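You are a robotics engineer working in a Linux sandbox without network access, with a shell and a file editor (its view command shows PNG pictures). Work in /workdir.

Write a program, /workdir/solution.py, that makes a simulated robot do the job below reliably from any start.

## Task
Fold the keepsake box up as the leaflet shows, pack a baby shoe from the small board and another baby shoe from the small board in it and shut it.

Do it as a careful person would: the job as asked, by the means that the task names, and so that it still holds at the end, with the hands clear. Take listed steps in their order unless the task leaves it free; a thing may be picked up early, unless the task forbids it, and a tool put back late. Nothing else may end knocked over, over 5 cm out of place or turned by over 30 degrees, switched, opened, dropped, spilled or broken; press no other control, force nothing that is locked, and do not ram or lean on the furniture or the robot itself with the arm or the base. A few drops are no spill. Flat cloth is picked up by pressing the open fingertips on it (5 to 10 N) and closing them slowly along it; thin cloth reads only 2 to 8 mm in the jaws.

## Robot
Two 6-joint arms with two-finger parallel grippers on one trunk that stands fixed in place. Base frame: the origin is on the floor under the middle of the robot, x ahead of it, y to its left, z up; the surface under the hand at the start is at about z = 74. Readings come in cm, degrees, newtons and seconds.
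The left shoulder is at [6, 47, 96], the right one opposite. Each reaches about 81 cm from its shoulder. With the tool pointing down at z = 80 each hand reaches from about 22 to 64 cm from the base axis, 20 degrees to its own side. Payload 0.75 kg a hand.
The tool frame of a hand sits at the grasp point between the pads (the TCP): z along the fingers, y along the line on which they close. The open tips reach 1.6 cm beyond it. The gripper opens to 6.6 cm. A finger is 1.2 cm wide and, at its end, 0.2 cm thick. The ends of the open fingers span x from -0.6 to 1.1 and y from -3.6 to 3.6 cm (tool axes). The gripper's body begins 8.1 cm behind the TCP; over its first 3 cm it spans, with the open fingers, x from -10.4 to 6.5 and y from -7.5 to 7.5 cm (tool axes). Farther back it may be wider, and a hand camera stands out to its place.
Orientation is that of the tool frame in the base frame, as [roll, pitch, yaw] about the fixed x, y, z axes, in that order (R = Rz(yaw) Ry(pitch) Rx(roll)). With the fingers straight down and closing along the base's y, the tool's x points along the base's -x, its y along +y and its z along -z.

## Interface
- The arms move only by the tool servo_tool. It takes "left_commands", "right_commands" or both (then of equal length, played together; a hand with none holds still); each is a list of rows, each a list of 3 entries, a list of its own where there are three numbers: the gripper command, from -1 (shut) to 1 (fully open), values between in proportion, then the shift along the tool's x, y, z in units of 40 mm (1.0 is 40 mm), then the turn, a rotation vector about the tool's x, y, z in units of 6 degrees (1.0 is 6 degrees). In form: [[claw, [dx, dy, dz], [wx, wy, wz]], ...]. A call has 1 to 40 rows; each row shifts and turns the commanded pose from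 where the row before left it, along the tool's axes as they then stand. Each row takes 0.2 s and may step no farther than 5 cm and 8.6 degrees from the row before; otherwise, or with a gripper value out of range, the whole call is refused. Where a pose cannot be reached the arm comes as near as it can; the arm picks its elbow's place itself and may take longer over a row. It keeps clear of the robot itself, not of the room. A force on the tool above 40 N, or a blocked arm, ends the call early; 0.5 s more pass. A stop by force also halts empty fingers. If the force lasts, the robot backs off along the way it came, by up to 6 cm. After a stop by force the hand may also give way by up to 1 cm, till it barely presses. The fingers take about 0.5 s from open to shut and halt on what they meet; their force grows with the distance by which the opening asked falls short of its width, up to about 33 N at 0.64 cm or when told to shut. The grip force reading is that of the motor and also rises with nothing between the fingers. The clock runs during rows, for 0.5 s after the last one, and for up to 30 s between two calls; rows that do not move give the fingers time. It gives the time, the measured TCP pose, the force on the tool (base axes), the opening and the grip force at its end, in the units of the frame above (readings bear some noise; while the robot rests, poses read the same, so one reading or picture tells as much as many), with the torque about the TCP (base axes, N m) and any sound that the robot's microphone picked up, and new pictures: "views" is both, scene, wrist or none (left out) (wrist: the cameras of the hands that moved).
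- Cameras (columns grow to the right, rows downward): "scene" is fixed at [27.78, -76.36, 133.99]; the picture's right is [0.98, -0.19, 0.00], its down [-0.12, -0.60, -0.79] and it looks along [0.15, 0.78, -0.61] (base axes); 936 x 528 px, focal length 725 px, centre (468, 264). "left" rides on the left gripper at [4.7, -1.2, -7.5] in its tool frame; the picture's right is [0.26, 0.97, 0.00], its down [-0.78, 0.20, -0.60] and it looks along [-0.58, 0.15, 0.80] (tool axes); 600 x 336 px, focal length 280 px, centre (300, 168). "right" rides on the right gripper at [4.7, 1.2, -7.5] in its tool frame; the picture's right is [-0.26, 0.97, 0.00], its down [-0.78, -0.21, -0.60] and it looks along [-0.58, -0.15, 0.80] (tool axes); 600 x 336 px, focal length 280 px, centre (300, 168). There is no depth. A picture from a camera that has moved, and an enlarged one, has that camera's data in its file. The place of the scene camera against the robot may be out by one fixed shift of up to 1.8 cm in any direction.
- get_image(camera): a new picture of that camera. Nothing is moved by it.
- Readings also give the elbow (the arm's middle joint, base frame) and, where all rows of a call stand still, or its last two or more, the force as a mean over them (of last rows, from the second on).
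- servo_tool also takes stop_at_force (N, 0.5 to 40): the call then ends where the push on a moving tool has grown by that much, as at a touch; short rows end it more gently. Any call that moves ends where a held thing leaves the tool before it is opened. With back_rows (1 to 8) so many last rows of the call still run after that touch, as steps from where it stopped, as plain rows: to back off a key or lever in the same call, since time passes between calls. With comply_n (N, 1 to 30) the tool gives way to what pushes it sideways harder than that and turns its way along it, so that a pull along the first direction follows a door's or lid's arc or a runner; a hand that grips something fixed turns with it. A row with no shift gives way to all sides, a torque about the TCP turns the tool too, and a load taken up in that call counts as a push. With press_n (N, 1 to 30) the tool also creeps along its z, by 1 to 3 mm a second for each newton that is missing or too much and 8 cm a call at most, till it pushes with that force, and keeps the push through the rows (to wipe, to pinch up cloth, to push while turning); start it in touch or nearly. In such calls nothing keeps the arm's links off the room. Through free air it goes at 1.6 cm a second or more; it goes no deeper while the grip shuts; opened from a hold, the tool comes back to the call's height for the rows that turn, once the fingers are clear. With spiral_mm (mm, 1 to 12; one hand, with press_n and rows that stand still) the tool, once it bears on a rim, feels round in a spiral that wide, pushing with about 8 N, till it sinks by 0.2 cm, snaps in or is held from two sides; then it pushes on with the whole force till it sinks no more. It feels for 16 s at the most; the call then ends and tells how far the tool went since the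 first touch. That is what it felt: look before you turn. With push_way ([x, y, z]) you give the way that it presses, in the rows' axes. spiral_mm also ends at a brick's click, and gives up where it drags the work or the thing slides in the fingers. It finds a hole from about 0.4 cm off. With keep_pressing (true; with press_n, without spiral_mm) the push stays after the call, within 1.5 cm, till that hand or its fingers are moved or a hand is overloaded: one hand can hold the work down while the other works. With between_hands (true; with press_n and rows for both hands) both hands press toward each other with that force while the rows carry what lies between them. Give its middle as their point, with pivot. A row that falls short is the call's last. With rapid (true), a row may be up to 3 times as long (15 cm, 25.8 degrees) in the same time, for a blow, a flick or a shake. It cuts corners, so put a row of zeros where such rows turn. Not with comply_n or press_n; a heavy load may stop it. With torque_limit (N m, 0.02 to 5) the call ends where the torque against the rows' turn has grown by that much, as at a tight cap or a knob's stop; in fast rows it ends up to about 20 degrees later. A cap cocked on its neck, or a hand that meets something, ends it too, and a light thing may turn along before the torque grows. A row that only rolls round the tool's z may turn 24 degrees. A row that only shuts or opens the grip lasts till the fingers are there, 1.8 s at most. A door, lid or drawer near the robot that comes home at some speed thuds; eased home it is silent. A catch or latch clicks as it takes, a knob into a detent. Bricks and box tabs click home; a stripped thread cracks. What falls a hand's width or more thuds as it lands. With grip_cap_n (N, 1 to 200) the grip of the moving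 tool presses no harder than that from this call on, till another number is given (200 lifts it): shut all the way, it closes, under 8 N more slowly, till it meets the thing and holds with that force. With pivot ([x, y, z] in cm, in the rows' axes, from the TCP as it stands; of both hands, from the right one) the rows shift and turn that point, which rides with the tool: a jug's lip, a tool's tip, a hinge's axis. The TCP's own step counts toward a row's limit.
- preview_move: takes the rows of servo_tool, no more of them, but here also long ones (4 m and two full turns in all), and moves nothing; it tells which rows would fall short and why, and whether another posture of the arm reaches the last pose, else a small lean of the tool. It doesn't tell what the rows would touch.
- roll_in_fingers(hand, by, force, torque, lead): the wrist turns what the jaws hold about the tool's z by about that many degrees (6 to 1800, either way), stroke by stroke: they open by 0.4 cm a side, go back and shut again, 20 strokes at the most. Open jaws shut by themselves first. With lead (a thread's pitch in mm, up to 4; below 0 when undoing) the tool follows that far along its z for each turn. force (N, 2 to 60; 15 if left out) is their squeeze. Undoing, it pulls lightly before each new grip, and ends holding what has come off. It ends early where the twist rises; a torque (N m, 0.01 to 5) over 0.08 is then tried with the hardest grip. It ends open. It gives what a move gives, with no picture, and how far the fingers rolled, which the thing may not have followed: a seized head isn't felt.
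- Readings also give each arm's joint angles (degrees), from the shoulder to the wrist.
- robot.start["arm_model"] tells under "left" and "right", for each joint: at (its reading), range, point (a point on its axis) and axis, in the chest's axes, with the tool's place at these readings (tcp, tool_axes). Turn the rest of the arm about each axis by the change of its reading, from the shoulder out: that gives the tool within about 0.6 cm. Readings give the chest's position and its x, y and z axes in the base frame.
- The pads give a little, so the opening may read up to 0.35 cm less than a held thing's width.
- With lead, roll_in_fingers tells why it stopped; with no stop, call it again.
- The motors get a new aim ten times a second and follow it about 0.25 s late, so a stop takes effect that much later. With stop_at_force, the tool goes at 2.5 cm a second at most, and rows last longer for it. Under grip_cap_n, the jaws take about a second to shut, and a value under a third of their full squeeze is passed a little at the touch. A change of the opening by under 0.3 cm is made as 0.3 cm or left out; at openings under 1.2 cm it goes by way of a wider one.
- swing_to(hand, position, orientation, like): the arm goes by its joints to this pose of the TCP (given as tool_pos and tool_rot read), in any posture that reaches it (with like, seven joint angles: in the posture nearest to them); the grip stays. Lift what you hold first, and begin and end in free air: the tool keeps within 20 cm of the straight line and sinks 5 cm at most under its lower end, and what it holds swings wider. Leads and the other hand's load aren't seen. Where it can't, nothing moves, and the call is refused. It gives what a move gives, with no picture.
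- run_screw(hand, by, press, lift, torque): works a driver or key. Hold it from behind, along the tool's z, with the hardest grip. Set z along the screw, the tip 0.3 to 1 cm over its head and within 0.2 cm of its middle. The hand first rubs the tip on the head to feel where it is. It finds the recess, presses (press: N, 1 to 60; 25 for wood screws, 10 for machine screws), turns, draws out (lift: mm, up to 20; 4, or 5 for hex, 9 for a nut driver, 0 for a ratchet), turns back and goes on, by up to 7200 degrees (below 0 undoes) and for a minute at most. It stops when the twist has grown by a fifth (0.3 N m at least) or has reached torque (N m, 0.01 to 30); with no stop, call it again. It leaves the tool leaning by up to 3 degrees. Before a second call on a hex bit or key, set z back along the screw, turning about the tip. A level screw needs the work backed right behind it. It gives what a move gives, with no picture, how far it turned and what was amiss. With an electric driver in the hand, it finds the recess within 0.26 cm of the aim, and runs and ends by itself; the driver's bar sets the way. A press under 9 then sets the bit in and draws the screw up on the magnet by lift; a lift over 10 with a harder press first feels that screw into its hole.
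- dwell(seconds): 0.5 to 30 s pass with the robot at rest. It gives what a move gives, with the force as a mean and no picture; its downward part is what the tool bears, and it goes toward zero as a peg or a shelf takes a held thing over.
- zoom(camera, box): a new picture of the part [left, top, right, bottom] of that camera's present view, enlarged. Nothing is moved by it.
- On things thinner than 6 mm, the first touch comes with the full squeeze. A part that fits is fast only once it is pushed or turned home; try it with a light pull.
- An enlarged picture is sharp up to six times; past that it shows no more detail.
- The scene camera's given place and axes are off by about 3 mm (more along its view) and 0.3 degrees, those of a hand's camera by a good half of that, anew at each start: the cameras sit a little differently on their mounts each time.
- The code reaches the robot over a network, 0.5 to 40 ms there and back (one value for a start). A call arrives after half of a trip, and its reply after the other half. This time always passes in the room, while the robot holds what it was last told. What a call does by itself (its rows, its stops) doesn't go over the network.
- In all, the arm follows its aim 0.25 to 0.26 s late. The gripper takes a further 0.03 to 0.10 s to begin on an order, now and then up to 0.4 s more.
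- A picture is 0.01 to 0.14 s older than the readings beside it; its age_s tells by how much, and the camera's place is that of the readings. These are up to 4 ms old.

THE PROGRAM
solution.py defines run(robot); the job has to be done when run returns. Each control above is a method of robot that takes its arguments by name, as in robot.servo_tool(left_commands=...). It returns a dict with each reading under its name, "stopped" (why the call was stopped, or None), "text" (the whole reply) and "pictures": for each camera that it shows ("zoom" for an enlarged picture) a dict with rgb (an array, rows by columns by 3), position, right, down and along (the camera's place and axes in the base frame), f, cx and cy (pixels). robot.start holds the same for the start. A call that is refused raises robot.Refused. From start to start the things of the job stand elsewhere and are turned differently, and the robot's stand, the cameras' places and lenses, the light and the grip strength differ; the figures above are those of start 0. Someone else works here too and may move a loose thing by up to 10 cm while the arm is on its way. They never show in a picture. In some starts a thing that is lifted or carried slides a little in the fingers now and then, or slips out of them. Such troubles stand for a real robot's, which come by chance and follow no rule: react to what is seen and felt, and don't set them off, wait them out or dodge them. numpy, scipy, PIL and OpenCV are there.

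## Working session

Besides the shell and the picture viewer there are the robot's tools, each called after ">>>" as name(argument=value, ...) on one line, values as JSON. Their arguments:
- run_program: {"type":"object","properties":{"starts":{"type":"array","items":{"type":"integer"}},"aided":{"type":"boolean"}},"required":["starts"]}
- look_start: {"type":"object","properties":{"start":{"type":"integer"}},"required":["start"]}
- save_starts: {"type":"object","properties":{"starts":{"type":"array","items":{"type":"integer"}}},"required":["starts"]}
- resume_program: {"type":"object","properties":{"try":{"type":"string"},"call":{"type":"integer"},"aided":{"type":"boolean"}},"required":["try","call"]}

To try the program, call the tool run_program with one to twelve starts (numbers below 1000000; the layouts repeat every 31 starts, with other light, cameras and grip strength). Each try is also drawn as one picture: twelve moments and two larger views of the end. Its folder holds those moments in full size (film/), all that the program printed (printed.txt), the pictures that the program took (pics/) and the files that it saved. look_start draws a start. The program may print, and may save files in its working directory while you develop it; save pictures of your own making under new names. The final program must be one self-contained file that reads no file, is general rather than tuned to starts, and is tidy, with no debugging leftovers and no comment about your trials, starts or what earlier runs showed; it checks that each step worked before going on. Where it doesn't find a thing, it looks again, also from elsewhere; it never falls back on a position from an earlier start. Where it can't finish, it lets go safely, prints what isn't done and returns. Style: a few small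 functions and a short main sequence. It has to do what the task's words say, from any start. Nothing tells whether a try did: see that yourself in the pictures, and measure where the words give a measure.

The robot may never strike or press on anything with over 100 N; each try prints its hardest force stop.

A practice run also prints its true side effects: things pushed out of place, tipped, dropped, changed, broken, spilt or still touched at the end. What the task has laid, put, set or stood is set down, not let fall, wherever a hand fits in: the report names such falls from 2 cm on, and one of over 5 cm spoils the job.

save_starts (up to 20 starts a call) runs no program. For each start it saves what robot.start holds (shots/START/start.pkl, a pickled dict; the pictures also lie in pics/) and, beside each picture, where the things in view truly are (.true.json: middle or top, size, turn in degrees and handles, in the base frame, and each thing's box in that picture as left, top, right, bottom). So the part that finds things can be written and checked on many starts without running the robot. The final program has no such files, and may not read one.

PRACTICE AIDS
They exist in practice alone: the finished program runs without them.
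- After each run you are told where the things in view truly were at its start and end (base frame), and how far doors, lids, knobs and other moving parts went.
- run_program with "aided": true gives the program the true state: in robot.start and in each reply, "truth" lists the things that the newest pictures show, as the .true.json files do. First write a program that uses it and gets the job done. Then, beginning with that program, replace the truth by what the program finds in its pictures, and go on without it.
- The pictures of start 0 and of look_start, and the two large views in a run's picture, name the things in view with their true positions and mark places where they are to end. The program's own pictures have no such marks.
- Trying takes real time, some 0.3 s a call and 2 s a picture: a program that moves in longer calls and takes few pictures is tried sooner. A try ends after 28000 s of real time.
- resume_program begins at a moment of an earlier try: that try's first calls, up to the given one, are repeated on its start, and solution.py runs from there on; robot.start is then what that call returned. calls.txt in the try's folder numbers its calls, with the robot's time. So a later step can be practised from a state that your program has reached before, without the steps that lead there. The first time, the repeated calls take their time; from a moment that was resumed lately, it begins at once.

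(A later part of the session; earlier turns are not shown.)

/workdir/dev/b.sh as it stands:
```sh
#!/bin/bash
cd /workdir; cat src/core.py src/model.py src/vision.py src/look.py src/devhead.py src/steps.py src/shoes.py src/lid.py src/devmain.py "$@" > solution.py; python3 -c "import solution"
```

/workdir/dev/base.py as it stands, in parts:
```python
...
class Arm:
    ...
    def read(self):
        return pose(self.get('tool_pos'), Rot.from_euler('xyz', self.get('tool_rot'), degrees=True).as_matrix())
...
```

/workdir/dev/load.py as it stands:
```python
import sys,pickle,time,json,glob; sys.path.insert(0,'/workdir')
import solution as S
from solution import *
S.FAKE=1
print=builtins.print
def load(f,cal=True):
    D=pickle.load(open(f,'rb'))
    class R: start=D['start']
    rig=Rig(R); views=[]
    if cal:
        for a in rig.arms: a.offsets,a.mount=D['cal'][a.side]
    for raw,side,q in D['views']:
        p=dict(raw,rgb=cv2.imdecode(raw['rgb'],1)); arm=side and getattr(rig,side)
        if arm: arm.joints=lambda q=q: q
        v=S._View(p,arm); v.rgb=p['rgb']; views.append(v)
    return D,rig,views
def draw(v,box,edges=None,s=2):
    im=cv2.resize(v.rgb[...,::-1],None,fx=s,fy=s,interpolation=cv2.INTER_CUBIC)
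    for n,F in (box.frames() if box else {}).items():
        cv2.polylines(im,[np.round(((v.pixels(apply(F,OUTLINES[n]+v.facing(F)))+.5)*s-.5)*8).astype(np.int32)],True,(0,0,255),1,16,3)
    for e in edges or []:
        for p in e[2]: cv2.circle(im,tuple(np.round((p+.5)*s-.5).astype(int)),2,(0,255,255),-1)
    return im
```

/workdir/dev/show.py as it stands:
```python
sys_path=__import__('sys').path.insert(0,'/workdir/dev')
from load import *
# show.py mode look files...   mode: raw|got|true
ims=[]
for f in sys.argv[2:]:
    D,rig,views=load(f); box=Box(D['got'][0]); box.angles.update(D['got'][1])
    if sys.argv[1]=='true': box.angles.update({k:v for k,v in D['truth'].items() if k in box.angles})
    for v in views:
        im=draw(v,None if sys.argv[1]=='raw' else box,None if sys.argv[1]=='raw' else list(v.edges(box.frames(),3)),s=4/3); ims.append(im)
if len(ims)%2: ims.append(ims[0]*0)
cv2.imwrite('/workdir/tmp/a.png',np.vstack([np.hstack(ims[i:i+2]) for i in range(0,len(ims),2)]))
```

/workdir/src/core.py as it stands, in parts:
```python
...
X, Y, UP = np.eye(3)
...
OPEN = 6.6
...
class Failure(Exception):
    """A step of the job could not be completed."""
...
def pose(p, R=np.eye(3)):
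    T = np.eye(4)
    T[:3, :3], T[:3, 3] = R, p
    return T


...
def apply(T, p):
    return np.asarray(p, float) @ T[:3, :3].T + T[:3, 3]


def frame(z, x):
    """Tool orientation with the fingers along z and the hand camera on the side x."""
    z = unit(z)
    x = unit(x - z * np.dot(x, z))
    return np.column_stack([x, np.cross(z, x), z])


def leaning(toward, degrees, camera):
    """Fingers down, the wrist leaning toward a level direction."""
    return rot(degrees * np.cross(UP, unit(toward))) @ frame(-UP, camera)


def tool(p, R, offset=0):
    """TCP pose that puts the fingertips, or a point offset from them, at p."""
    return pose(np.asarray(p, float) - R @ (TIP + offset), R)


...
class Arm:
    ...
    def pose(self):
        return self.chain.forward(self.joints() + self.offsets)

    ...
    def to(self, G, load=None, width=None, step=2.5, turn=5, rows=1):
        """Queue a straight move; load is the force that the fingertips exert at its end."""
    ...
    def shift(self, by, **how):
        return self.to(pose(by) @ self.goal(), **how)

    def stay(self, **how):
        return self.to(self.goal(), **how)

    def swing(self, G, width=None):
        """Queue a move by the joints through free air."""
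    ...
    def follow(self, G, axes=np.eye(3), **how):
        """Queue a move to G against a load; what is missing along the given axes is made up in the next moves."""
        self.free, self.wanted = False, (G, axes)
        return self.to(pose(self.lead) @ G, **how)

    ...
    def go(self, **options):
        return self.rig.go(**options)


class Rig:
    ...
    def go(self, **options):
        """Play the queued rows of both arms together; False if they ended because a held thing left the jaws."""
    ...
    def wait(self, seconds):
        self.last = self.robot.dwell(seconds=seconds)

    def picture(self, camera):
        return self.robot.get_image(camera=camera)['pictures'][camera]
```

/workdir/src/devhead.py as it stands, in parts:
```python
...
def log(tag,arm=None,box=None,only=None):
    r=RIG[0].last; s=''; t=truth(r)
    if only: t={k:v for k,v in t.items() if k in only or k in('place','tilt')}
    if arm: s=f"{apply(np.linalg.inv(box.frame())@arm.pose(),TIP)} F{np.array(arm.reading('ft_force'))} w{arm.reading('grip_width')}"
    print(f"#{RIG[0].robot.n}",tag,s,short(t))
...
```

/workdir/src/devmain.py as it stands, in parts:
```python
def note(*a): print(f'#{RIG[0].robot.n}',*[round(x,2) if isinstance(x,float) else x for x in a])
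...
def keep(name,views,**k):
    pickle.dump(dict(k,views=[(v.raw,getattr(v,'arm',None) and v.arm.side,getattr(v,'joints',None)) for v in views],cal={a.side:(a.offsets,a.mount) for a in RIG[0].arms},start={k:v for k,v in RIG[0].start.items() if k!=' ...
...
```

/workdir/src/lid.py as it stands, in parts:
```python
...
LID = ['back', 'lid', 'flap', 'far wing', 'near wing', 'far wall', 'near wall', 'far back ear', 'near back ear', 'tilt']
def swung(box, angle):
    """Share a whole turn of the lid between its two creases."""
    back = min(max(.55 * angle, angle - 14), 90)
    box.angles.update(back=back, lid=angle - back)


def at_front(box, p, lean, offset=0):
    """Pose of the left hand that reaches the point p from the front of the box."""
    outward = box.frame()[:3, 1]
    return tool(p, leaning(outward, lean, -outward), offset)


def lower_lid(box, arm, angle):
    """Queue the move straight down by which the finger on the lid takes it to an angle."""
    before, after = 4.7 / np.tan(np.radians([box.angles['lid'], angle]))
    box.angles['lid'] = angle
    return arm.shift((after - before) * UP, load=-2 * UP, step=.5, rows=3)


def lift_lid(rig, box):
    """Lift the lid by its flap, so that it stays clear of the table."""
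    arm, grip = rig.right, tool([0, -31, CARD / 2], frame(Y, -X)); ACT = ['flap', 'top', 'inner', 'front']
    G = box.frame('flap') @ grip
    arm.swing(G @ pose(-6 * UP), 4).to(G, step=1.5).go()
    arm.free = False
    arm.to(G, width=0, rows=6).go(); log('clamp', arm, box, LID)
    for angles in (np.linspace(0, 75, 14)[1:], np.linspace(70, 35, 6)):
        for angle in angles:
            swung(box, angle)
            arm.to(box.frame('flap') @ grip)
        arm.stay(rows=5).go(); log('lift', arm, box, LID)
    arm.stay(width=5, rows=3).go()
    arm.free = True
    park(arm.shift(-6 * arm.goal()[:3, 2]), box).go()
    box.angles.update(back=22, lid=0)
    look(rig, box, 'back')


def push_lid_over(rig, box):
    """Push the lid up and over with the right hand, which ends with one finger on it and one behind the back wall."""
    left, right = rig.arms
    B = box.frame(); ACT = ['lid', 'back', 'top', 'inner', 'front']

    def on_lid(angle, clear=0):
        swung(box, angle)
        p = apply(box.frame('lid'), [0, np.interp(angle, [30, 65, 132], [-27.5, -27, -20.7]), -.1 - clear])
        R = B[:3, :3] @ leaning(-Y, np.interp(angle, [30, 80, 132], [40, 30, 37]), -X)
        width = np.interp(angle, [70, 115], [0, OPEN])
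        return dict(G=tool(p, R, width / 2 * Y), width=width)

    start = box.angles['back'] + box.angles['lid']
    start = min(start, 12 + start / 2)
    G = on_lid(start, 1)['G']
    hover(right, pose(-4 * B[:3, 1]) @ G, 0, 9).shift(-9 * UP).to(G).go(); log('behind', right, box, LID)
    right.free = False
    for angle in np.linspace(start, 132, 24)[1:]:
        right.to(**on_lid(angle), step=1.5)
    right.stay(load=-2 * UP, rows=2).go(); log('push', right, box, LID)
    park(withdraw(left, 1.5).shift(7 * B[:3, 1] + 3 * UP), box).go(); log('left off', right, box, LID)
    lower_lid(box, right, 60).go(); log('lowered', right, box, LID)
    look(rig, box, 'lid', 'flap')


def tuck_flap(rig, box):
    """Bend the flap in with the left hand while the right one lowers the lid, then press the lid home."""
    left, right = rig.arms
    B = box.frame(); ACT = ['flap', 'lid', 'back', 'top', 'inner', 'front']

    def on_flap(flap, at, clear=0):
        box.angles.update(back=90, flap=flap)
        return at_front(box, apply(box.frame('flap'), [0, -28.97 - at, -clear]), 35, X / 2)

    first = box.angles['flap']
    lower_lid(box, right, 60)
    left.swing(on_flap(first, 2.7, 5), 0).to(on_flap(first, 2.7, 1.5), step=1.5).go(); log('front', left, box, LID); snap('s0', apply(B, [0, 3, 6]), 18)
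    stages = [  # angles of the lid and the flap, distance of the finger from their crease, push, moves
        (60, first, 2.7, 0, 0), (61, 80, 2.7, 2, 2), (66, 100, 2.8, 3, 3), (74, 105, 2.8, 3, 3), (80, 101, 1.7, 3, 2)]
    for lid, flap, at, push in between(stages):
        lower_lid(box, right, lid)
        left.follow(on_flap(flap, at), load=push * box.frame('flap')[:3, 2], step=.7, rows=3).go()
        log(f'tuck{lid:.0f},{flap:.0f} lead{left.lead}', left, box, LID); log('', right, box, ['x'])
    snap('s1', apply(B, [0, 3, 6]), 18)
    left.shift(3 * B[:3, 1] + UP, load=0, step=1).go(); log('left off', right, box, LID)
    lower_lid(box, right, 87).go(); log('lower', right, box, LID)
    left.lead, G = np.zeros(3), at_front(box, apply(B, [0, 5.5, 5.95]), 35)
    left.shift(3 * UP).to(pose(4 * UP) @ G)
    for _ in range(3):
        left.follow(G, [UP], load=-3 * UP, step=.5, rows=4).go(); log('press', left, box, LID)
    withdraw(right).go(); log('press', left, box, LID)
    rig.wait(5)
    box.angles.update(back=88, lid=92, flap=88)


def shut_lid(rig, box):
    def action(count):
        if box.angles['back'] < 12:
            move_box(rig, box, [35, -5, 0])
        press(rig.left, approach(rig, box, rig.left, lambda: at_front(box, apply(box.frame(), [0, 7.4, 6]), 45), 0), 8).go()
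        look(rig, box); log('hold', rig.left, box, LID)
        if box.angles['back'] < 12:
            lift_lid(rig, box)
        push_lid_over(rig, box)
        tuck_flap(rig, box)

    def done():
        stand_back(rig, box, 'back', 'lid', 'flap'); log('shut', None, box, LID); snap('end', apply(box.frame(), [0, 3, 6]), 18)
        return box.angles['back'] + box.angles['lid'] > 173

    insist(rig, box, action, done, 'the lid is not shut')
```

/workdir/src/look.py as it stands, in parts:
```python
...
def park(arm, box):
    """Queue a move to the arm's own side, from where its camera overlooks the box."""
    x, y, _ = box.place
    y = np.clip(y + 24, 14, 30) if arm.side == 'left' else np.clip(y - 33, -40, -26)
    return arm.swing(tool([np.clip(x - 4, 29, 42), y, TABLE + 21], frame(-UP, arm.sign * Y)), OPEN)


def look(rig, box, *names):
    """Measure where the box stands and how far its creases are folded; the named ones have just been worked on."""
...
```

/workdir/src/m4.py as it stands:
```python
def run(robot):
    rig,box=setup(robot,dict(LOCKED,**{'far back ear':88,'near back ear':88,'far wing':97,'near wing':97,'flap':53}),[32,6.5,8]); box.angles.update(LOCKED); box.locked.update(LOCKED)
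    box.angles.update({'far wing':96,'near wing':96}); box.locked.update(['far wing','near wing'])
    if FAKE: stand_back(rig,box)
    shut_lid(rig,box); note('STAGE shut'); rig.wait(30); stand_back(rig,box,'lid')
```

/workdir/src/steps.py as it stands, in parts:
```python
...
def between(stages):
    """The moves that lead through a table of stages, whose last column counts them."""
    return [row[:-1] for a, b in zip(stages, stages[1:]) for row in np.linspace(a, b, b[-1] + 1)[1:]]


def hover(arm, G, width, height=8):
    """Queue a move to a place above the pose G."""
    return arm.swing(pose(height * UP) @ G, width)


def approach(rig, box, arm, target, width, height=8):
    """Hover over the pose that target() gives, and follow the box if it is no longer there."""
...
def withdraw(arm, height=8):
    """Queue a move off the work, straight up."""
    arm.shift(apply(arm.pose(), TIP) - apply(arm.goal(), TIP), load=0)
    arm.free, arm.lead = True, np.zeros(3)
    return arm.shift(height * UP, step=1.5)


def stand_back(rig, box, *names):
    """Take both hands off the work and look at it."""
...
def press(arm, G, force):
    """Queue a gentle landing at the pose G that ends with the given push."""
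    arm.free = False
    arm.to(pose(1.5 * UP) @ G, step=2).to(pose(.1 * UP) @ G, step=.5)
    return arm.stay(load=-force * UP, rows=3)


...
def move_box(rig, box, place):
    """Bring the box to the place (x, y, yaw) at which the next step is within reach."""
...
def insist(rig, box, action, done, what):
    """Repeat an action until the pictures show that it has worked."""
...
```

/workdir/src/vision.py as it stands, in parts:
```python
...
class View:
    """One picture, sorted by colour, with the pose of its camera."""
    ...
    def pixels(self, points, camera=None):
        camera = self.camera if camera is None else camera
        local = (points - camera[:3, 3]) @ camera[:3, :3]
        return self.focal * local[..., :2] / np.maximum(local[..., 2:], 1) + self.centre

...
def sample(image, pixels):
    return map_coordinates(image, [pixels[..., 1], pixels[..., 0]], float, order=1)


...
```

```bash
cd /workdir; f=$(ls -d runs/* | tail -1); cut -c1-220 $f/log.txt | sed -E 's/ (fw|nw|nbe|fbe|fwg|nwg)=[0-9]+//g'; python3 dev/show.py got $(ls $f/look*.pkl | tail -3)
```

```text
#699 look approach [170, 44] [31.8  6.5  9.2] moved [-0.1 -0.1  0.4] err [ 0.  -0.1  1.2] !far back ear:92(85)
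#706 look stand_back [190, 254] [35.  -4.9  0.8] moved [-0.   0.1  0.8] err [0.1 0.  0.8] !far back ear:92(85)
#710 look approach [38, 283] [35.  -4.6  0.5] moved [-0.   0.3 -0.2] err [0.1 0.3 0.5] !far back ear:92(85)
#713 look action [272] [35.1 -4.6  0.5] moved [ 0.1  0.  -0. ] err [0.2 0.3 0.5] !far back ear:92(85)
#713 hold [-0.1  7.2  6.5] F[-0.8  0.4 13.8] w0.0 flap=54 [34.9, -4.9, 0.0]
#715 clamp [  0.1 -30.1   1.9] F[ 2.3 -0.8  0.4] w0.18 flap=54 [34.9, -4.9, 0.0]
#716 lift [  0.  -13.8  21.1] F[-3.7 -5.5  2.2] w0.18 flap=56 lid=16 [34.9, -5.0, 0.0]
#717 lift [ -0.2 -26.   12.9] F[ 2.9  2.2 -0.5] w0.18 flap=57 lid=6 [34.9, -5.0, 0.0]
#721 look lift_lid [230] [35.1 -4.4 -0.4] moved [-0.   0.2 -0.8] err [ 0.2  0.6 -0.4] back:22>22(20)
#722 behind [  0.2 -26.7   5.3] F[-1.8 -0.6 -0.1] w0.0 flap=54 lid=4 back=20 [34.9, -5.0, 0.0]
#723 push [ 0.1 -6.6  8.7] F[ 1.  -0.4  3.1] w6.6 lid=42 back=90 flap=53 [34.9, -5.0, 0.0]
#724 left off [-0.1 -6.6  8.5] F[ 1.2 -1.5  2.1] w6.6 lid=43 back=90 flap=53 [34.8, -5.0, 0.0]
#725 lowered [-0.  -6.5  6.4] F[-0.6  0.   3.7] w6.6 back=90 lid=60 flap=53 [34.8, -5.0, 0.0]
#727 look push_lid_over [134] [34.9 -5.2 -0.6] moved [-0.2 -0.7 -0.2] err [ 0.1 -0.2 -0.6] lid:60>60(60) flap:54>68(53)
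#728 front [-0.2  8.6 12.6] F[-2.   2.4 -0.3] w0.0 flap=53 back=90 lid=61 [34.8, -4.9, -1.0]
#730 tuck60,74 lead[-0.1 -0.2  0.1] [ 0.2  7.9 10.9] F[-2.8  4.8  1.6] w0.0 flap=70 back=89 lid=65 [34.9, -5.0, -1.0]
#730  [ 0.2 -5.8  6.1] F[ 0.3 -0.9  2.6] w6.59  [34.9, -5.0, -1.0]
#731 tuck61,80 lead[-0.3 -0.3  0.2] [ 0.2  7.7 10.7] F[-2.2  5.1  1.3] w0.0 flap=77 back=89 lid=65 [34.9, -5.0, -1.0]
#731  [ 0.2 -5.8  6.1] F[ 0.3 -1.8  2.6] w6.59  [34.9, -5.0, -1.0]
#732 tuck63,87 lead[-0.4 -0.4  0.2] [ 0.2  7.5 10.1] F[-1.9  5.2  0.8] w0.0 flap=84 back=88 lid=68 [35.0, -5.1, -1.0]
#732  [ 0.2 -5.8  5.9] F[-1.2 -3.6  4.9] w6.59  [35.0, -5.1, -1.0]
#733 tuck64,93 lead[-0.6 -0.4  0.2] [0.2 7.3 9.5] F[-0.7  5.7  1.4] w0.0 flap=92 back=87 lid=71 [35.0, -5.1, -1.0]
#733  [ 0.2 -5.9  5.8] F[-1.5 -4.   6.6] w6.6  [35.0, -5.1, -1.0]
#734 tuck66,100 lead[-0.7 -0.5  0.2] [0.2 7.1 8.9] F[-0.6  6.9  1. ] w0.0 flap=98 back=86 lid=74 [34.9, -5.1, -1.0]
#734  [ 0.2 -5.9  5.6] F[ 0.  -2.7  4.5] w6.59  [34.9, -5.1, -1.0]
#735 tuck69,102 lead[-0.7 -0.3  0.1] [-0.1  6.8  8.4] F[1.7 2.8 2.5] w0.0 flap=93 back=86 lid=78 [34.9, -5.7, -1.0]
#735  [ 0.2 -6.   5.3] F[-0.1 -1.6  3.1] w6.59  [34.9, -5.7, -1.0]
#736 tuck71,103 lead[-0.5 -0.1 -0. ] [-0.2  6.9  7.6] F[0.9 3.6 2.1] w0.0 flap=93 back=87 lid=80 [34.9, -5.8, -1.0]
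#736  [ 0.2 -6.   5. ] F[-0.5 -3.1  4.2] w6.6  [34.9, -5.8, -1.0]
#737 tuck74,105 lead[-0.3  0.  -0. ] [-0.2  7.   6.8] F[0.6 3.4 1.9] w0.0 flap=93 back=87 lid=82 [34.9, -5.8, -1.0]
#737  [ 0.2 -6.   4.9] F[-0.8 -2.7  4.7] w6.6  [34.9, -5.8, -1.0]
#738 tuck77,103 lead[-0.1  0.2 -0.1] [-0.3  7.1  6.7] F[0.9 0.7 2.1] w0.0 flap=93 back=87 lid=83 [34.9, -5.8, -1.0]
#738  [ 0.2 -6.   4.8] F[-1.1 -2.6  6.7] w6.6  [34.9, -5.8, -1.0]
#739 tuck80,101 lead[ 0.1  0.4 -0.2] [-0.3  7.1  6.5] F[ 0.8 -0.2  0.5] w0.0 flap=92 back=87 lid=85 [34.9, -5.7, -1.0]
#739  [ 0.2 -5.9  4.5] F[-0.1 -1.9  5.7] w6.6  [34.9, -5.7, -1.0]
#741 left off [ 0.2 -5.9  4.5] F[ 0.2 -0.5  5.5] w6.6 back=87 flap=92 lid=86 [34.9, -5.7, -1.0]
#742 lower [ 0.1 -6.   3.7] F[-1.3 -1.3  3.7] w6.6 back=88 lid=94 flap=86 [34.8, -5.8, -1.0]
#743 press [-0.1  5.7  5.8] F[-1.6  3.5  5.9] w0.0 back=88 flap=84 lid=94 [34.8, -5.8, -1.0]
#744 press [-0.   5.6  5.8] F[ 2.6 -2.8 -0.8] w0.0 back=88 flap=84 lid=94 [34.8, -5.8, -1.0]
#745 press [-0.1  5.6  5.8] F[ 1.9 -1.7 -0.9] w0.0 back=88 flap=84 lid=94 [34.8, -5.8, -1.0]
#746 press [-0.1  5.6  5.9] F[ 1.6 -0.5 -1.2] w0.0 flap=84 lid=94 back=88 [34.8, -5.9, -1.0]
#751 look stand_back [206, 245] [34.9 -5.7 -0.4] moved [ 0.  -0.5  0.2] err [0.1 0.2 0.6] back:88>94(88) lid:92>85(94) flap:88>68(84)
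#751 shut  flap=84 lid=94 back=88 [34.8, -5.9, -1.0]
#752 STAGE shut
#757 look stand_back [210, 264] [34.9 -5.7 -0.2] moved [0.  0.  0.1] err [0.1 0.2 0.8] lid:85>88(94) !flap:58(84)
```

```bash
cd /workdir; python3 - <<'E'
p='src/lid.py'; s=open(p).read()
a=s.index("def lower_lid"); b=s.index("def lift_lid")
s=s[:a]+s[b:]
a=s.index("def push_lid_over"); b=s.index("def shut_lid")
s=s[:a]+'''def push_lid_over(rig, box):
    """Push the lid up and over with the right hand, which ends with one finger on it and one against the back wall."""
    left, right = rig.arms
    B = box.frame(); ACT = ['lid', 'back', 'top', 'inner', 'front']

    def behind(p, lean, width):
        return dict(G=tool(p, B[:3, :3] @ leaning(-Y, lean, -X), width / 2 * Y), width=width)

    def on_lid(angle, clear=0):
        swung(box, angle)
        p = apply(box.frame('lid'), [0, np.interp(angle, [30, 65, 132], [-27.5, -27, -20.7]), -.1 - clear])
        return behind(p, np.interp(angle, [30, 80, 132], [40, 30, 34]), np.interp(angle, [70, 115], [0, OPEN]))

    start = box.angles['back'] + box.angles['lid']
    start = min(start, 12 + start / 2)
    G = on_lid(start, 1)['G']
    hover(right, pose(-4 * B[:3, 1]) @ G, 0, 9).shift(-9 * UP).to(G).go(); log('behind', right, box, LID)
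    right.free = False
    for angle in np.linspace(start, 132, 24)[1:]:
        right.to(**on_lid(angle), step=1.5)
    right.stay(load=-2 * UP, rows=2).go(); log('push', right, box, LID)
    park(withdraw(left, 1.5).shift(7 * B[:3, 1] + 3 * UP), box).go(); log('left off', right, box, LID)
    p = apply(B, [0, -3.3, 8.6])
    right.to(**behind(p, 34, OPEN), step=.5).to(**behind(p, 41, 6), rows=4).go(); log('lowered', right, box, LID)
    box.angles['lid'] = 58
    look(rig, box, 'lid')


def tuck_flap(rig, box, sab=0):
    """Bend the flap in with the left hand while the right one lowers the lid, then press the lid home."""
    left, right = rig.arms
    B = box.frame(); ACT = ['flap', 'lid', 'back', 'top', 'inner', 'front']

    def lower_lid(angle):
        before, after = 4.4 / np.tan(np.radians([box.angles['lid'], angle]))
        box.angles.update(back=90, lid=angle)
        return right.shift((after - before) * UP, step=.5, rows=3)

    def on_flap(angle, at, clear=0):
        return at_front(box, apply(box.frame('flap', angle), [0, -28.97 - at, -clear]), 35, X / 2)

    lower_lid(58)
    left.swing(on_flap(50, 2.7, 5), 0).to(on_flap(50, 2.7, 1.5), step=1.5).go(); log('front', left, box, LID)
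    stages = [  # angles of the lid and the flap, distance of the finger from their crease, push, moves
        (58, 50, 2.7, 0, 0), (59, 85, 2.6, 2, 3), (62, 107, 2.7, 3, 3), (73, 107, 2.8, 3, 3), (79, 102, 1.8, 3, 2)]
    for lid, flap, at, push in between(stages):
        if sab: flap = min(flap, 70)
        lower_lid(lid)
        left.follow(on_flap(flap, at), load=push * box.frame('flap', flap)[:3, 2], step=.7, rows=3).go()
        log(f'tuck{lid:.0f},{flap:.0f} lead{left.lead}', left, box, LID)
    left.shift(3 * B[:3, 1] + UP, load=0, step=1).go(); log('left off', right, box, LID)
    lower_lid(83).go(); log('lower', right, box, LID)
    left.lead, G = np.zeros(3), at_front(box, apply(B, [0, 5.5, 5.95]), 35)
    left.shift(3 * UP).to(pose(4 * UP) @ G)
    for _ in range(3):
        left.follow(G, [UP], load=-2 * UP, step=.5, rows=4).go(); log('press', left, box, LID)
    withdraw(right).go(); log('press', left, box, LID)
    rig.wait(5)
    box.angles.update(back=88, lid=92, flap=88)


'''+s[b:]
s=s.replace("tuck_flap(rig, box)\n","tuck_flap(rig, box, SAB and count == 0)\n").replace("LID = [","SAB = 1\nLID = [")
open(p,'w').write(s)
E
dev/b.sh src/m4.py; python3 dev/fake.py 0; cat > dev/lid.sh <<'E'
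#!/bin/bash
cd /workdir; f=${1:-$(ls -d runs/* | tail -1)}; sed -n '/ hold /,$p' $f/log.txt | cut -c1-220 | sed -E 's/ (fw|nw|nbe|fbe|fwg|nwg)=[0-9]+//g; s/ F\[[^]]*\]//; s/ w[0-9.]+ / /; s/ moved \[[^]]*\]//'
E
chmod +x dev/lid.sh
```

```text
calls 38 time 151.99999999999994 #38 STAGE shut!! 3 carry:760<move_box:773<shut_lid:1265 right finger-1 near stand x=18.9 z=82.8
!! 4 carry:764<move_box:773<shut_lid:1265 right finger1 0.1 from front; right finger1 0.2 from top; right finger1 0.1 from inner
!! 8 shut_lid:1265 left finger1 0.0 from top; left finger1 0.1 from inner; left finger1 0.2 from front
!! 15 push_lid_over:1205<shut_lid:1265 right finger1 0.0 from flap
```

>>> resume_program(try="060_start13", call=695, aided=true)

```text
start 13: the program crashed; ended at 1482 s after 136 calls; force stops 3, the hardest at 42 N; side effects: none; picture: runs/063_start13/film.png
truly, at the start (base frame, cm): keepsake box middle [42.4, -11.6, 74.1], turned 144.0 degrees; baby shoe middle [32.0, 22.4, 76.2], turned -82.0 degrees; keepsake box inside top [42.3, -11.7, 74.3], turned 144.0 degrees; baby shoe middle [45.8, 24.8, 76.2], turned -77.0 degrees; keepsake box right side middle [33.5, -5.2, 74.1], turned to -0.0 degrees (shut 90.0, open 0.0); small board middle [38.9, 23.7, 74.2], turned -80.0 degrees; keepsake box right back ear middle [27.2, -13.9, 74.1], turned to 0.0 degrees (shut 90.0, open 0.0); keepsake box right front ear middle [39.9, 3.5, 74.1], turned to -0.0 degrees (shut 90.0, open 0.0); keepsake box back wall middle [36.0, -20.4, 74.1], turned to -0.0 degrees (shut 90.0, open 0.0); keepsake box right lid wing middle [21.7, -23.3, 74.1], turned to 0.0 degrees (shut 90.0, open 0.0); keepsake box front wall middle [48.8, -2.7, 74.1], turned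 to -0.0 degrees (shut 90.0, open 0.0); keepsake box wall top middle [50.6, -0.3, 74.1], turned to -0.0 degrees (shut 90.0, open 0.0); keepsake box lid middle [29.8, -28.8, 74.1], turned to 0.0 degrees (shut 90.0, open 0.0); keepsake box inner wall middle [52.4, 2.2, 74.1], turned to -0.0 degrees (shut 90.0, open 0.0); keepsake box left side middle [51.2, -18.0, 74.1], turned to -0.0 degrees (shut 90.0, open 0.0); keepsake box left back ear middle [44.9, -26.7, 74.1], turned to 0.0 degrees (shut 90.0, open 0.0)
truly, at the end (base frame, cm): keepsake box middle [37.4, 5.3, 74.1], turned -164.0 degrees; baby shoe middle [38.8, 1.6, 76.1], turned -72.0 degrees; keepsake box inside top [37.4, 5.1, 74.3], turned -164.0 degrees; baby shoe middle [37.4, 7.4, 76.1], turned -71.0 degrees; keepsake box wall top middle [35.2, 12.8, 79.7], turned to 85.4 degrees (shut 90.0, open 0.0); keepsake box front wall middle [35.1, 13.1, 76.9], turned to 89.5 degrees (shut 90.0, open 0.0); keepsake box inner wall middle [35.3, 12.4, 77.0], turned to 93.8 degrees (shut 90.0, open 0.0); small board middle [38.9, 23.6, 74.2], turned -80.0 degrees; keepsake box lid flap middle [39.5, -2.1, 95.2], turned to 0.4 degrees (shut 90.0, open 0.0); keepsake box left side middle [45.2, 7.5, 76.9], turned to 89.9 degrees (shut 90.0, open 0.0); keepsake box left lid wing middle [46.7, -0.3, 85.4], turned to 98.1 degrees (shut 90.0, open 0.0); keepsake box right side middle [29.5, 3.0, 76.9], turned to 89.0 degrees (shut 90.0, open 0.0); keepsake box right lid wing middle [32.0, -4.5, 85.4], turned to 86.0 degrees (shut 90.0, open 0.0); keepsake box lid middle [40.2, -4.4, 85.6], turned to 57.0 degrees (shut 90.0, open 0.0); keepsake box left back ear middle [44.5, -0.8, 76.9], turned to 89.8 degrees (shut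 90.0, open 0.0); keepsake box right back ear middle [34.5, -3.7, 77.0], turned to 90.7 degrees (shut 90.0, open 0.0)
truly, parts that move: keepsake box right side turns from 90 (shut) to 0 (open) degrees: -0 at the start, -0 to 89.4 on the way, 89 at the end; keepsake box right back ear turns from 90 (shut) to 0 (open) degrees: 0 at the start, 0 to 108 on the way, 90.7 at the end; keepsake box right front ear turns from 90 (shut) to 0 (open) degrees: -0 at the start, -0 to 90.8 on the way, 89.6 at the end; keepsake box back wall turns from 90 (shut) to 0 (open) degrees: -0 at the start, -0 to 90.4 on the way, 46.8 at the end; keepsake box right lid wing turns from 90 (shut) to 0 (open) degrees: 0 at the start, 0 to 92.6 on the way, 86 at the end; keepsake box front wall turns from 90 (shut) to 0 (open) degrees: -0 at the start, -0 to 90.5 on the way, 89.5 at the end; keepsake box wall top turns from 90 (shut) to 0 (open) degrees: -0 at the start, -0 to 85.5 on the way, 85.4 at the end; keepsake box lid turns from 90 (shut) to 0 (open) degrees: 0 at the start, 0 to 93 on the way, 57 at the end
Traceback (most recent call last):
  File "solution.py", line 1306, in run
    shut_lid(rig,box); note('STAGE shut'); rig.wait(30); stand_back(rig,box,'lid')
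    ~~~~~~~~^^^^^^^^^
  File "solution.py", line 1265, in shut_lid
    insist(rig, box, action, done, 'the lid is not shut')
    ~~~~~~^^^^^^^^^^^^^^^^^^^^^^^^^^^^^^^^^^^^^^^^^^^^^^^
  File "solution.py", line 789, in insist
    raise Failure(what)
<run_path>.Failure: the lid is not shut
```

```bash
cd /workdir; dev/lid.sh
```

```text
#713 hold [-0.3  7.2  6.4] flap=54 [35.0, -4.8, 0.0]
#715 clamp [  0.2 -30.2   1.9] flap=53 [35.0, -4.8, 0.0]
#716 lift [  0.  -13.9  21.1] flap=56 lid=16 [34.9, -4.8, 0.0]
#717 lift [ -0.1 -26.1  13. ] flap=56 lid=6 [34.9, -4.8, 0.0]
#721 look lift_lid [236] [35.2 -4.3 -0.1] err [ 0.3  0.5 -0.1] back:22>22(20)
#722 behind [  0.1 -26.6   5.4] flap=54 lid=4 back=21 [34.9, -4.8, 0.0]
#723 push [ 0.1 -6.6  8.7] lid=43 back=90 flap=53 [34.9, -4.8, 0.0]
#724 left off [ 0.  -6.7  8.5] lid=44 back=90 flap=53 [34.9, -4.8, 0.0]
#725 lowered [-0.  -5.9  6.1] back=90 lid=63 flap=53 [35.0, -4.6, 0.0]
#727 look push_lid_over [141] [34.9 -4.7  0.3] err [-0.1 -0.1  0.3] lid:58>64(63)
#728 front [-0.1  8.3 14.3] flap=53 back=90 lid=56 [35.0, -4.3, 0.0]
#729 tuck58,62 lead[-0.  -0.1  0.1] [ 0.   7.8 12. ] flap=68 back=87 lid=63 [35.1, -4.3, 0.0]
#730 tuck59,70 lead[-0.  -0.1  0.2] [ 0.   7.5 11.7] flap=74 back=85 lid=64 [35.1, -4.3, 0.0]
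#731 tuck59,70 lead[-0.1 -0.1  0.3] [ 0.   7.5 11.6] flap=75 back=85 lid=65 [35.1, -4.3, 0.0]
#732 tuck60,70 lead[-0.1 -0.1  0.3] [ 0.   7.5 11.5] flap=74 back=85 lid=66 [35.1, -4.3, 0.0]
#733 tuck61,70 lead[-0.1  0.   0.3] [ 0.   7.6 11.2] flap=74 back=85 lid=67 [35.1, -4.3, 0.0]
#734 tuck62,70 lead[-0.1  0.   0.3] [-0.1  7.9 10.8] flap=72 back=85 lid=68 [35.1, -4.3, 0.0]
#735 tuck66,70 lead[0.  0.1 0.2] [-0.1  8.1 10. ] flap=72 back=85 lid=71 [35.0, -4.4, 0.0]
#736 tuck69,70 lead[0.1 0.2 0.1] [-0.1  8.4  8.9] flap=71 back=86 lid=74 [35.0, -4.5, 0.0]
#737 tuck73,70 lead[0.2 0.3 0.1] [-0.2  8.6  7.7] flap=68 back=86 lid=78 [35.0, -4.6, 0.0]
#738 tuck76,70 lead[0.2 0.2 0.2] [-0.   8.7  7. ] flap=70 back=87 lid=80 [35.1, -4.6, 0.0]
#739 tuck79,70 lead[0.2 0.  0.3] [0.  8.6 6.8] flap=71 back=87 lid=81 [35.1, -4.6, 0.0]
#740 left off [ 0.4 -5.7  4.8] back=87 flap=54 lid=82 [35.1, -4.7, 0.0]
#741 lower [ 0.3 -5.7  4.4] back=87 flap=53 lid=86 [35.1, -4.7, 0.0]
#742 press [0.1 5.4 6.5] flap=-16 back=88 lid=92 [35.2, -4.9, 0.0]
#743 press [0.1 5.4 6.1] flap=-42 back=88 lid=93 [35.2, -4.9, 0.0]
#744 press [0.1 5.3 6.1] flap=-42 back=88 lid=93 [35.2, -4.9, 0.0]
#745 press [0.2 5.2 6.1] flap=-42 lid=93 back=88 [35.3, -5.1, 0.0]
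#750 look stand_back [133, 147] [35.4 -5.   0.8] err [ 0.1 -0.   0.8] back:88>47(49) lid:92>56(55) flap:88>78(1) !near back ear:95(89)
#750 shut  lid=55 back=49 [35.3, -5.0, 0.0]
#755 look approach [39, 154] [35.3 -4.8  0.4] err [0.  0.2 0.4] !flap:78(1) !near back ear:95(89)
#758 look action [184] [35.3 -4.7  1.2] err [-0.   0.4  1.2] !flap:78(1) !near back ear:95(89)
#758 hold [0.3 7.3 6.4] lid=55 back=49 [35.3, -5.1, 0.0]
#759 behind [  0.  -18.4  15.7] lid=55 back=49 [35.3, -5.1, 0.0]
STOP 760 stopped in row 23 (right hand): the force on the tool passed its limit at 42 N (the readings are from after the stop); the commanded pose is now the m
#760 TROUBLE a move was stopped: stopped in row 23 (right hand): the force on the tool passed its limit at 42 N (the readings are from after the stop); the commanded pose is now the measured one
#764 look stand_back [163, 140] [36.1 -4.1  2.7] err [-0.2  0.2 -1.3] back:90>60(53) lid:42>48(58) flap:78>78(1) !far back ear:92(98) !near wing:96(89)
#764 shut  lid=58 back=53 [36.3, -4.3, 4.0]
#769 look approach [38, 153] [36.3 -3.9  3.1] err [ 0.   0.4 -0.9] !back:60(53) !lid:51(58) !flap:78(1) !near wing:96(89)
#772 look action [179] [36.7 -4.2  2.1] err [ 0.3  0.2 -1.9] !flap:78(1) !near wing:96(89)
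#772 hold [-0.2  7.6  6.4] lid=58 back=52 [36.4, -4.4, 4.0]
#773 behind [ -0.1 -17.6  16.3] lid=58 back=52 [36.4, -4.4, 4.0]
STOP 774 stopped in row 24 (right hand): the force on the tool passed its limit at 41 N (the readings are from after the stop); the commanded pose is now the m
#774 TROUBLE a move was stopped: stopped in row 24 (right hand): the force on the tool passed its limit at 41 N (the readings are from after the stop); the commanded pose is now the measured one
#778 look stand_back [169, 155] [37.6 -3.6  9.1] err [-0.1  0.1  0.1] back:90>59(53) lid:42>49(58) flap:78>78(1) !far back ear:92(103) !near wing:96(89)
#778 shut  lid=58 back=53 [37.7, -3.7, 9.0]
#783 look approach [36, 167] [37.7 -3.6  9.3] err [0.  0.1 0.3] !flap:78(1) !near wing:96(89)
#786 look action [155] [37.9 -3.5  9. ] err [ 0.1  0.3 -0. ] !flap:78(1) !near wing:96(89)
#786 hold [-0.2  7.2  6.4] lid=58 back=52 [37.8, -3.8, 9.0]
#787 behind [ -0.1 -17.8  16. ] lid=58 back=52 [37.8, -3.8, 9.0]
STOP 788 stopped in row 25 (right hand): the force on the tool passed its limit at 40 N (the readings are from after the stop); the commanded pose is now the m
#788 TROUBLE a move was stopped: stopped in row 25 (right hand): the force on the tool passed its limit at 40 N (the readings are from after the stop); the commanded pose is now the measured one
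#792 look stand_back [124, 175] [38.9 -2.9 14.6] err [0.1 0.  0.6] back:90>60(53) lid:42>50(58) flap:78>78(1) !far back ear:92(103) !near wing:96(88)
#792 shut  lid=58 back=53 [38.8, -2.9, 14.0]
#797 look approach [38, 168] [38.9 -2.6 14.6] err [0.1 0.3 0.6] !lid:52(58) !flap:78(1) !near wing:96(88)
#800 look action [160] [39.  -2.6 14.4] err [0.2 0.3 0.4] !flap:78(1) !near wing:96(88)
#800 hold [-0.2  7.1  6.4] lid=58 back=53 [38.8, -2.9, 14.0]
#801 behind [ -0.  -17.5  16.1] lid=58 back=53 [38.8, -2.9, 14.0]
#802 push [ 1.8 -7.6 12.5] lid=61 back=60 [39.7, -2.3, 19.0]
#804 left off [ 0.3 -6.8  8.7] lid=60 back=61 [38.2, 0.7, 17.0]
#805 lowered [ 0.3 -5.9  6.1] back=58 lid=61 [37.8, 2.8, 16.0]
#807 look push_lid_over [70] [39.1 -2.2 15.7] err [ 1.3 -5.  -0.3] lid:58>37(61) !back:91(58) !flap:78(0) !near wing:96(86)
#808 front [ 0.1  8.5 14.1] back=50 lid=61 [37.4, 4.8, 16.0]
#809 tuck58,62 lead[0. 0. 0.] [-0.   7.7 12.2] back=50 lid=61 [37.4, 4.8, 16.0]
#810 tuck59,73 lead[0.  0.1 0.1] [-0.   7.3 11.6] back=50 lid=61 [37.4, 4.8, 16.0]
#811 tuck59,85 lead[0.  0.2 0. ] [-0.1  6.9 11.3] back=50 lid=61 [37.4, 4.8, 16.0]
#812 tuck60,92 lead[0.  0.3 0. ] [-0.   6.7 10.8] back=49 lid=60 [37.4, 5.0, 16.0]
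#813 tuck61,100 lead[ 0.   0.4 -0.1] [-0.   6.6 10.5] back=49 lid=60 [37.4, 5.0, 16.0]
#814 tuck62,107 lead[-0.   0.4 -0.2] [ 0.1  6.3 10.1] back=49 lid=60 [37.4, 5.0, 16.0]
#815 tuck66,107 lead[-0.   0.6 -0.3] [-0.1  6.5  9.1] back=47 lid=57 [37.4, 5.3, 16.0]
#816 tuck69,107 lead[ 0.   0.8 -0.4] [-0.1  6.7  8.1] back=47 lid=57 [37.4, 5.3, 16.0]
#817 tuck73,107 lead[ 0.   0.8 -0.4] [-0.   7.1  7.1] back=47 lid=57 [37.4, 5.3, 16.0]
#818 tuck76,104 lead[ 0.   0.8 -0.3] [0.  7.1 6.7] back=47 lid=57 [37.4, 5.3, 16.0]
#819 tuck79,102 lead[-0.   0.9 -0.3] [0.  7.3 6.5] back=47 lid=57 [37.4, 5.3, 16.0]
#820 left off [ 0.2 -6.5  2.1] back=47 lid=57 [37.4, 5.3, 16.0]
#821 lower [ 0.2 -6.5  2.1] back=47 lid=57 [37.4, 5.3, 16.0]
#822 press [-0.   5.3  5.6] back=47 lid=57 [37.4, 5.3, 16.0]
#823 press [-0.   5.4  5.8] back=47 lid=57 [37.4, 5.3, 16.0]
#824 press [-0.   5.4  6. ] back=47 lid=57 [37.4, 5.3, 16.0]
#825 press [-0.   5.4  6. ] lid=57 back=47 [37.4, 5.3, 16.0]
#830 look stand_back [147, 155] [37.1  5.7 16. ] err [-0.3  0.4  0. ] back:88>38(47) lid:92>65(57) flap:88>71(0) !near wing:96(86)
#830 shut  lid=57 [37.4, 5.3, 16.0]
```

```bash
cd /workdir; python3 - <<'E'
p='src/lid.py'; s=open(p).read()
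s=s.replace("""    look(rig, box, 'back')
""","""    look(rig, box, 'back')
    if box.angles['back'] < 12:
        raise Failure('the lid was not lifted')
""")
s=s.replace("""    box.angles['lid'] = 58
    look(rig, box, 'lid')
""","""    box.angles['lid'] = 60
    look(rig, box, 'lid')
""")
a=s.index("def tuck_flap")
s=s[:a]+'''def tuck_flap(rig, box, again):
    """Bend the flap in with the left hand while the right one lowers the lid, then press the lid home."""
    left, right = rig.arms; ACT = ['flap', 'lid', 'back', 'top', 'inner', 'front']

    def lower_lid(angle):
        before, after = 4.4 / np.tan(np.radians([box.angles['lid'], angle]))
        box.angles.update(back=90, lid=angle)
        return right.shift((after - before) * UP, step=.5, rows=3)

    def on_flap(angle, at, clear=0):
        return at_front(box, apply(box.frame('flap', angle), [0, -28.97 - at, -clear]), 35, X / 2)

    if again:
        park(withdraw(left, 3), box).go()
        lower_lid(58).go(); log('raised', right, box, LID)
        box.angles['flap'] = 40
        look(rig, box, 'lid', 'flap')
    B = box.frame()
    lower_lid(59)
    left.swing(on_flap(40, 2.7, 5), 0).to(on_flap(40, 2.7, 2), step=1.5).go(); log('front', left, box, LID)
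    stages = [  # angles of the lid and the flap, distance of the finger from their crease, push, moves
        (59, 40, 2.7, 0, 0), (59, 85, 2.6, 2, 4), (62, 107, 2.7, 3, 3), (73, 107, 2.8, 3, 3), (79, 102, 1.8, 3, 2)]
    for lid, flap, at, push in between(stages):
        if SAB and not again: flap = min(flap, 80)
        lower_lid(lid)
        left.follow(on_flap(flap + 4 * again, at), load=push * box.frame('flap', flap)[:3, 2], step=.7, rows=3).go()
        log(f'tuck{lid:.0f},{flap:.0f} lead{left.lead}', left, box, LID)
    left.shift(3 * B[:3, 1] + UP, load=0, step=1).go(); log('left off', right, box, LID)
    lower_lid(85).go(); log('lower', right, box, LID)
    left.lead, G = np.zeros(3), at_front(box, apply(B, [0, 5.5, 5.95]), 35)
    left.shift(3 * UP).to(pose(4 * UP) @ G)
    for _ in range(3):
        left.follow(G, [UP], load=-2 * UP, step=.5, rows=4).go(); log('press', left, box, LID)


def flap_is_in(rig, box):
    """Look down on the front wall, over which a flap that has missed the box would jut out."""
    B = box.frame()
    withdraw(rig.left, 3).to(at_front(box, apply(B, [0, 5, 14]), 35)).go()
    rig.wait(.5)
    if FAKE: return True
    view = View(rig.picture('left'), rig.left)
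    spots = view.pixels(apply(B, [[u, v, 6] for u in np.linspace(-5.5, 5.5, 23) for v in (9.6, 10)]))
    keep(f'flap{rig.robot.n:04d}', [view], got=(box.place, dict(box.angles)), truth=dict(rig.robot.known)); note('flap out', sample(view.card, spots).mean(), sample(view.wood, spots).mean())
    return sample(view.card, spots).mean() < .25


def shut_lid(rig, box):
    def bring_over(again):
        if again:
            stand_back(rig, box, 'back', 'lid')
        if box.angles['back'] < 12:
            move_box(rig, box, [35, -5, 0])
        press(rig.left, approach(rig, box, rig.left, lambda: at_front(box, apply(box.frame(), [0, 7.4, 6]), 45), 0), 8).go()
        look(rig, box); log('hold', rig.left, box, LID)
        if box.angles['back'] < 12:
            lift_lid(rig, box)
        push_lid_over(rig, box)

    insist(rig, box, bring_over, lambda: 45 < box.angles['lid'] < 78, 'the lid is not over the box')
    insist(rig, box, lambda again: tuck_flap(rig, box, again), lambda: flap_is_in(rig, box), 'the flap is not tucked in')
    box.angles.update(back=88, lid=92, flap=88)
    stand_back(rig, box)
    rig.wait(5)
    look(rig, box, 'back', 'lid'); log('shut', None, box, LID)
    if box.angles['back'] + box.angles['lid'] < 172:
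        raise Failure('the lid does not stay shut')
'''
open(p,'w').write(s)
E
dev/b.sh src/m4.py; python3 dev/fake.py 0
```

```text
calls 39 time 152.19999999999993 #40 STAGE shut!! 3 carry:760<move_box:773<bring_over:1271<shut_lid:1278 right finger-1 near stand x=18.9 z=82.8
!! 4 carry:764<move_box:773<bring_over:1271<shut_lid:1278 right finger1 0.1 from front; right finger1 0.2 from top; right finger1 0.1 from inner
!! 8 bring_over:1272<shut_lid:1278 left finger1 0.0 from top; left finger1 0.1 from inner; left finger1 0.2 from front
!! 15 push_lid_over:1207<bring_over:1276<shut_lid:1278 right finger1 0.0 from flap
!! 37 flap_is_in:1257<<lambda>:1279<shut_lid:1279 left finger1 0.0 from lid
!! 38 stand_back:707<shut_lid:1281 right finger-1 0.0 from back; right finger-1 0.0 from lid
```

>>> resume_program(try="060_start13", call=695, aided=true)

```text
start 13: the program crashed; ended at 1303 s after 61 calls; force stops 0; side effects: none; picture: runs/064_start13/film.png
truly, at the start (base frame, cm): keepsake box middle [42.4, -11.6, 74.1], turned 144.0 degrees; baby shoe middle [32.0, 22.4, 76.2], turned -82.0 degrees; keepsake box inside top [42.3, -11.7, 74.3], turned 144.0 degrees; baby shoe middle [45.8, 24.8, 76.2], turned -77.0 degrees; keepsake box right side middle [33.5, -5.2, 74.1], turned to -0.0 degrees (shut 90.0, open 0.0); small board middle [38.9, 23.7, 74.2], turned -80.0 degrees; keepsake box right back ear middle [27.2, -13.9, 74.1], turned to 0.0 degrees (shut 90.0, open 0.0); keepsake box right front ear middle [39.9, 3.5, 74.1], turned to -0.0 degrees (shut 90.0, open 0.0); keepsake box back wall middle [36.0, -20.4, 74.1], turned to -0.0 degrees (shut 90.0, open 0.0); keepsake box right lid wing middle [21.7, -23.3, 74.1],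 turned to 0.0 degrees (shut 90.0, open 0.0); keepsake box front wall middle [48.8, -2.7, 74.1], turned to -0.0 degrees (shut 90.0, open 0.0); keepsake box wall top middle [50.6, -0.3, 74.1], turned to -0.0 degrees (shut 90.0, open 0.0); keepsake box lid middle [29.8, -28.8, 74.1], turned to 0.0 degrees (shut 90.0, open 0.0); keepsake box inner wall middle [52.4, 2.2, 74.1], turned to -0.0 degrees (shut 90.0, open 0.0); keepsake box left side middle [51.2, -18.0, 74.1], turned to -0.0 degrees (shut 90.0, open 0.0); keepsake box left back ear middle [44.9, -26.7, 74.1], turned to 0.0 degrees (shut 90.0, open 0.0)
truly, at the end (base frame, cm): keepsake box middle [35.1, -4.7, 74.1], turned 179.0 degrees; baby shoe middle [35.3, -8.4, 76.1], turned -91.0 degrees; keepsake box inside top [35.1, -4.9, 74.3], turned 179.0 degrees; baby shoe middle [35.7, -2.6, 76.1], turned -87.0 degrees; keepsake box wall top middle [35.2, 3.1, 79.7], turned to 82.4 degrees (shut 90.0, open 0.0); small board middle [38.9, 23.6, 74.2], turned -80.0 degrees; keepsake box front wall middle [35.2, 3.5, 76.9], turned to 89.5 degrees (shut 90.0, open 0.0); keepsake box inner wall middle [35.2, 2.8, 77.0], turned to 96.8 degrees (shut 90.0, open 0.0); keepsake box lid middle [35.0, -14.8, 85.8], turned to 53.6 degrees (shut 90.0, open 0.0); keepsake box right lid wing middle [27.4, -12.6, 85.6], turned to 91.5 degrees (shut 90.0, open 0.0); keepsake box left lid wing middle [42.4, -12.8, 85.6], turned to 98.6 degrees (shut 90.0, open 0.0); keepsake box right side middle [26.9, -4.6, 76.9], turned to 89.4 degrees (shut 90.0, open 0.0); keepsake box back wall middle [35.0, -14.7, 76.2], turned to 49.0 degrees (shut 90.0, open 0.0); keepsake box right back ear middle [29.8, -12.5, 76.9], turned to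 88.7 degrees (shut 90.0, open 0.0); keepsake box left side middle [43.3, -4.8, 76.9], turned to 89.8 degrees (shut 90.0, open 0.0); keepsake box left back ear middle [40.2, -12.7, 76.9], turned to 88.8 degrees (shut 90.0, open 0.0)
truly, parts that move: keepsake box right side turns from 90 (shut) to 0 (open) degrees: -0 at the start, -0 to 89.4 on the way, 89.4 at the end; keepsake box right back ear turns from 90 (shut) to 0 (open) degrees: 0 at the start, 0 to 90 on the way, 88.7 at the end; keepsake box right front ear turns from 90 (shut) to 0 (open) degrees: -0 at the start, -0 to 90.1 on the way, 89.6 at the end; keepsake box back wall turns from 90 (shut) to 0 (open) degrees: -0 at the start, -0 to 90.4 on the way, 49 at the end; keepsake box right lid wing turns from 90 (shut) to 0 (open) degrees: 0 at the start, 0 to 92.6 on the way, 91.5 at the end; keepsake box front wall turns from 90 (shut) to 0 (open) degrees: -0 at the start, -0 to 90.5 on the way, 89.5 at the end; keepsake box wall top turns from 90 (shut) to 0 (open) degrees: -0 at the start, -0 to 82.4 on the way, 82.4 at the end; keepsake box lid turns from 90 (shut) to 0 (open) degrees: 0 at the start, 0 to 93 on the way, 53.6 at the end
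Traceback (most recent call last):
  File "solution.py", line 1326, in run
    shut_lid(rig,box); note('STAGE shut'); rig.wait(30); stand_back(rig,box,'lid')
    ~~~~~~~~^^^^^^^^^
  File "solution.py", line 1285, in shut_lid
    raise Failure('the lid does not stay shut')
<run_path>.Failure: the lid does not stay shut
```

```bash
cd /workdir; dev/lid.sh | tail -n +9;  f=$(ls -d runs/* | tail -1); python3 dev/show.py got $f/flap*.pkl
```

```text
#725 lowered [-0.1 -5.8  6.3] back=90 lid=61 flap=53 [34.9, -4.6, -1.0]
#727 look push_lid_over [167] [34.9 -4.7 -0.7] err [-0.  -0.1  0.3] lid:60>63(61)
#728 front [ 0.1  8.4 15.2] flap=53 back=90 lid=55 [35.0, -4.3, -1.0]
#729 tuck59,51 lead[-0.   0.   0.1] [ 0.   7.9 12.3] flap=66 back=88 lid=60 [35.0, -4.3, -1.0]
#730 tuck59,62 lead[-0.  -0.   0.1] [ 0.   7.7 12. ] flap=68 back=86 lid=63 [35.0, -4.4, -1.0]
#731 tuck59,74 lead[-0.  -0.   0.3] [ 0.   7.5 11.4] flap=79 back=86 lid=64 [35.0, -4.4, -1.0]
#732 tuck59,80 lead[-0.  -0.1  0.3] [ 0.   7.4 11.3] flap=82 back=86 lid=64 [35.0, -4.4, -1.0]
#733 tuck60,80 lead[-0.  -0.1  0.3] [-0.   7.2 11.1] flap=86 back=85 lid=65 [35.0, -4.4, -1.0]
#734 tuck61,80 lead[-0.  -0.   0.3] [ 0.   7.4 10.8] flap=84 back=85 lid=66 [35.0, -4.4, -1.0]
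#735 tuck62,80 lead[-0.   0.   0.2] [-0.   7.5 10.6] flap=83 back=85 lid=67 [35.0, -4.4, 0.0]
#736 tuck66,80 lead[0.  0.1 0.1] [-0.1  7.8  9.7] flap=82 back=85 lid=71 [35.0, -4.5, 0.0]
#737 tuck69,80 lead[0.1 0.2 0.1] [-0.1  8.   8.5] flap=83 back=86 lid=74 [35.0, -4.6, 0.0]
#738 tuck73,80 lead[ 0.2  0.3 -0.1] [-0.1  8.1  7.8] flap=83 back=86 lid=77 [35.0, -4.6, 0.0]
#739 tuck76,80 lead[ 0.2  0.4 -0.6] [-0.   8.   7.7] flap=84 back=86 lid=76 [35.0, -4.6, 0.0]
#740 tuck79,80 lead[ 0.2  0.6 -1.2] [0.1 7.9 7.7] flap=84 back=86 lid=76 [35.1, -4.7, 0.0]
#741 left off [ 0.2 -5.8  4.6] back=87 flap=54 lid=83 [35.1, -4.7, 0.0]
#742 lower [ 0.2 -5.8  4.3] back=87 flap=49 lid=86 [35.1, -4.7, 0.0]
#743 press [0.  5.4 6.4] flap=-24 back=88 lid=92 [35.1, -4.9, -1.0]
#744 press [0.1 5.3 6.2] flap=-38 back=88 lid=93 [35.1, -4.9, -1.0]
#745 press [0.1 5.3 6.1] flap=-42 back=88 lid=93 [35.1, -5.0, -1.0]
#748 flap out 0.04 0.0
#752 look stand_back [190, 160] [35.1 -4.7  0.7] err [-0.   0.   1.7] !back:89(49) !lid:90(54) !flap:88(1) !near back ear:95(89)
#756 look shut_lid [166, 85] [35.3 -4.5  0.2] err [0.2 0.2 1.2] back:89>41(49) lid:90>62(54) !flap:88(1) !near back ear:95(89)
#756 shut  flap=1 lid=54 back=49 [35.1, -4.7, -1.0]
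```

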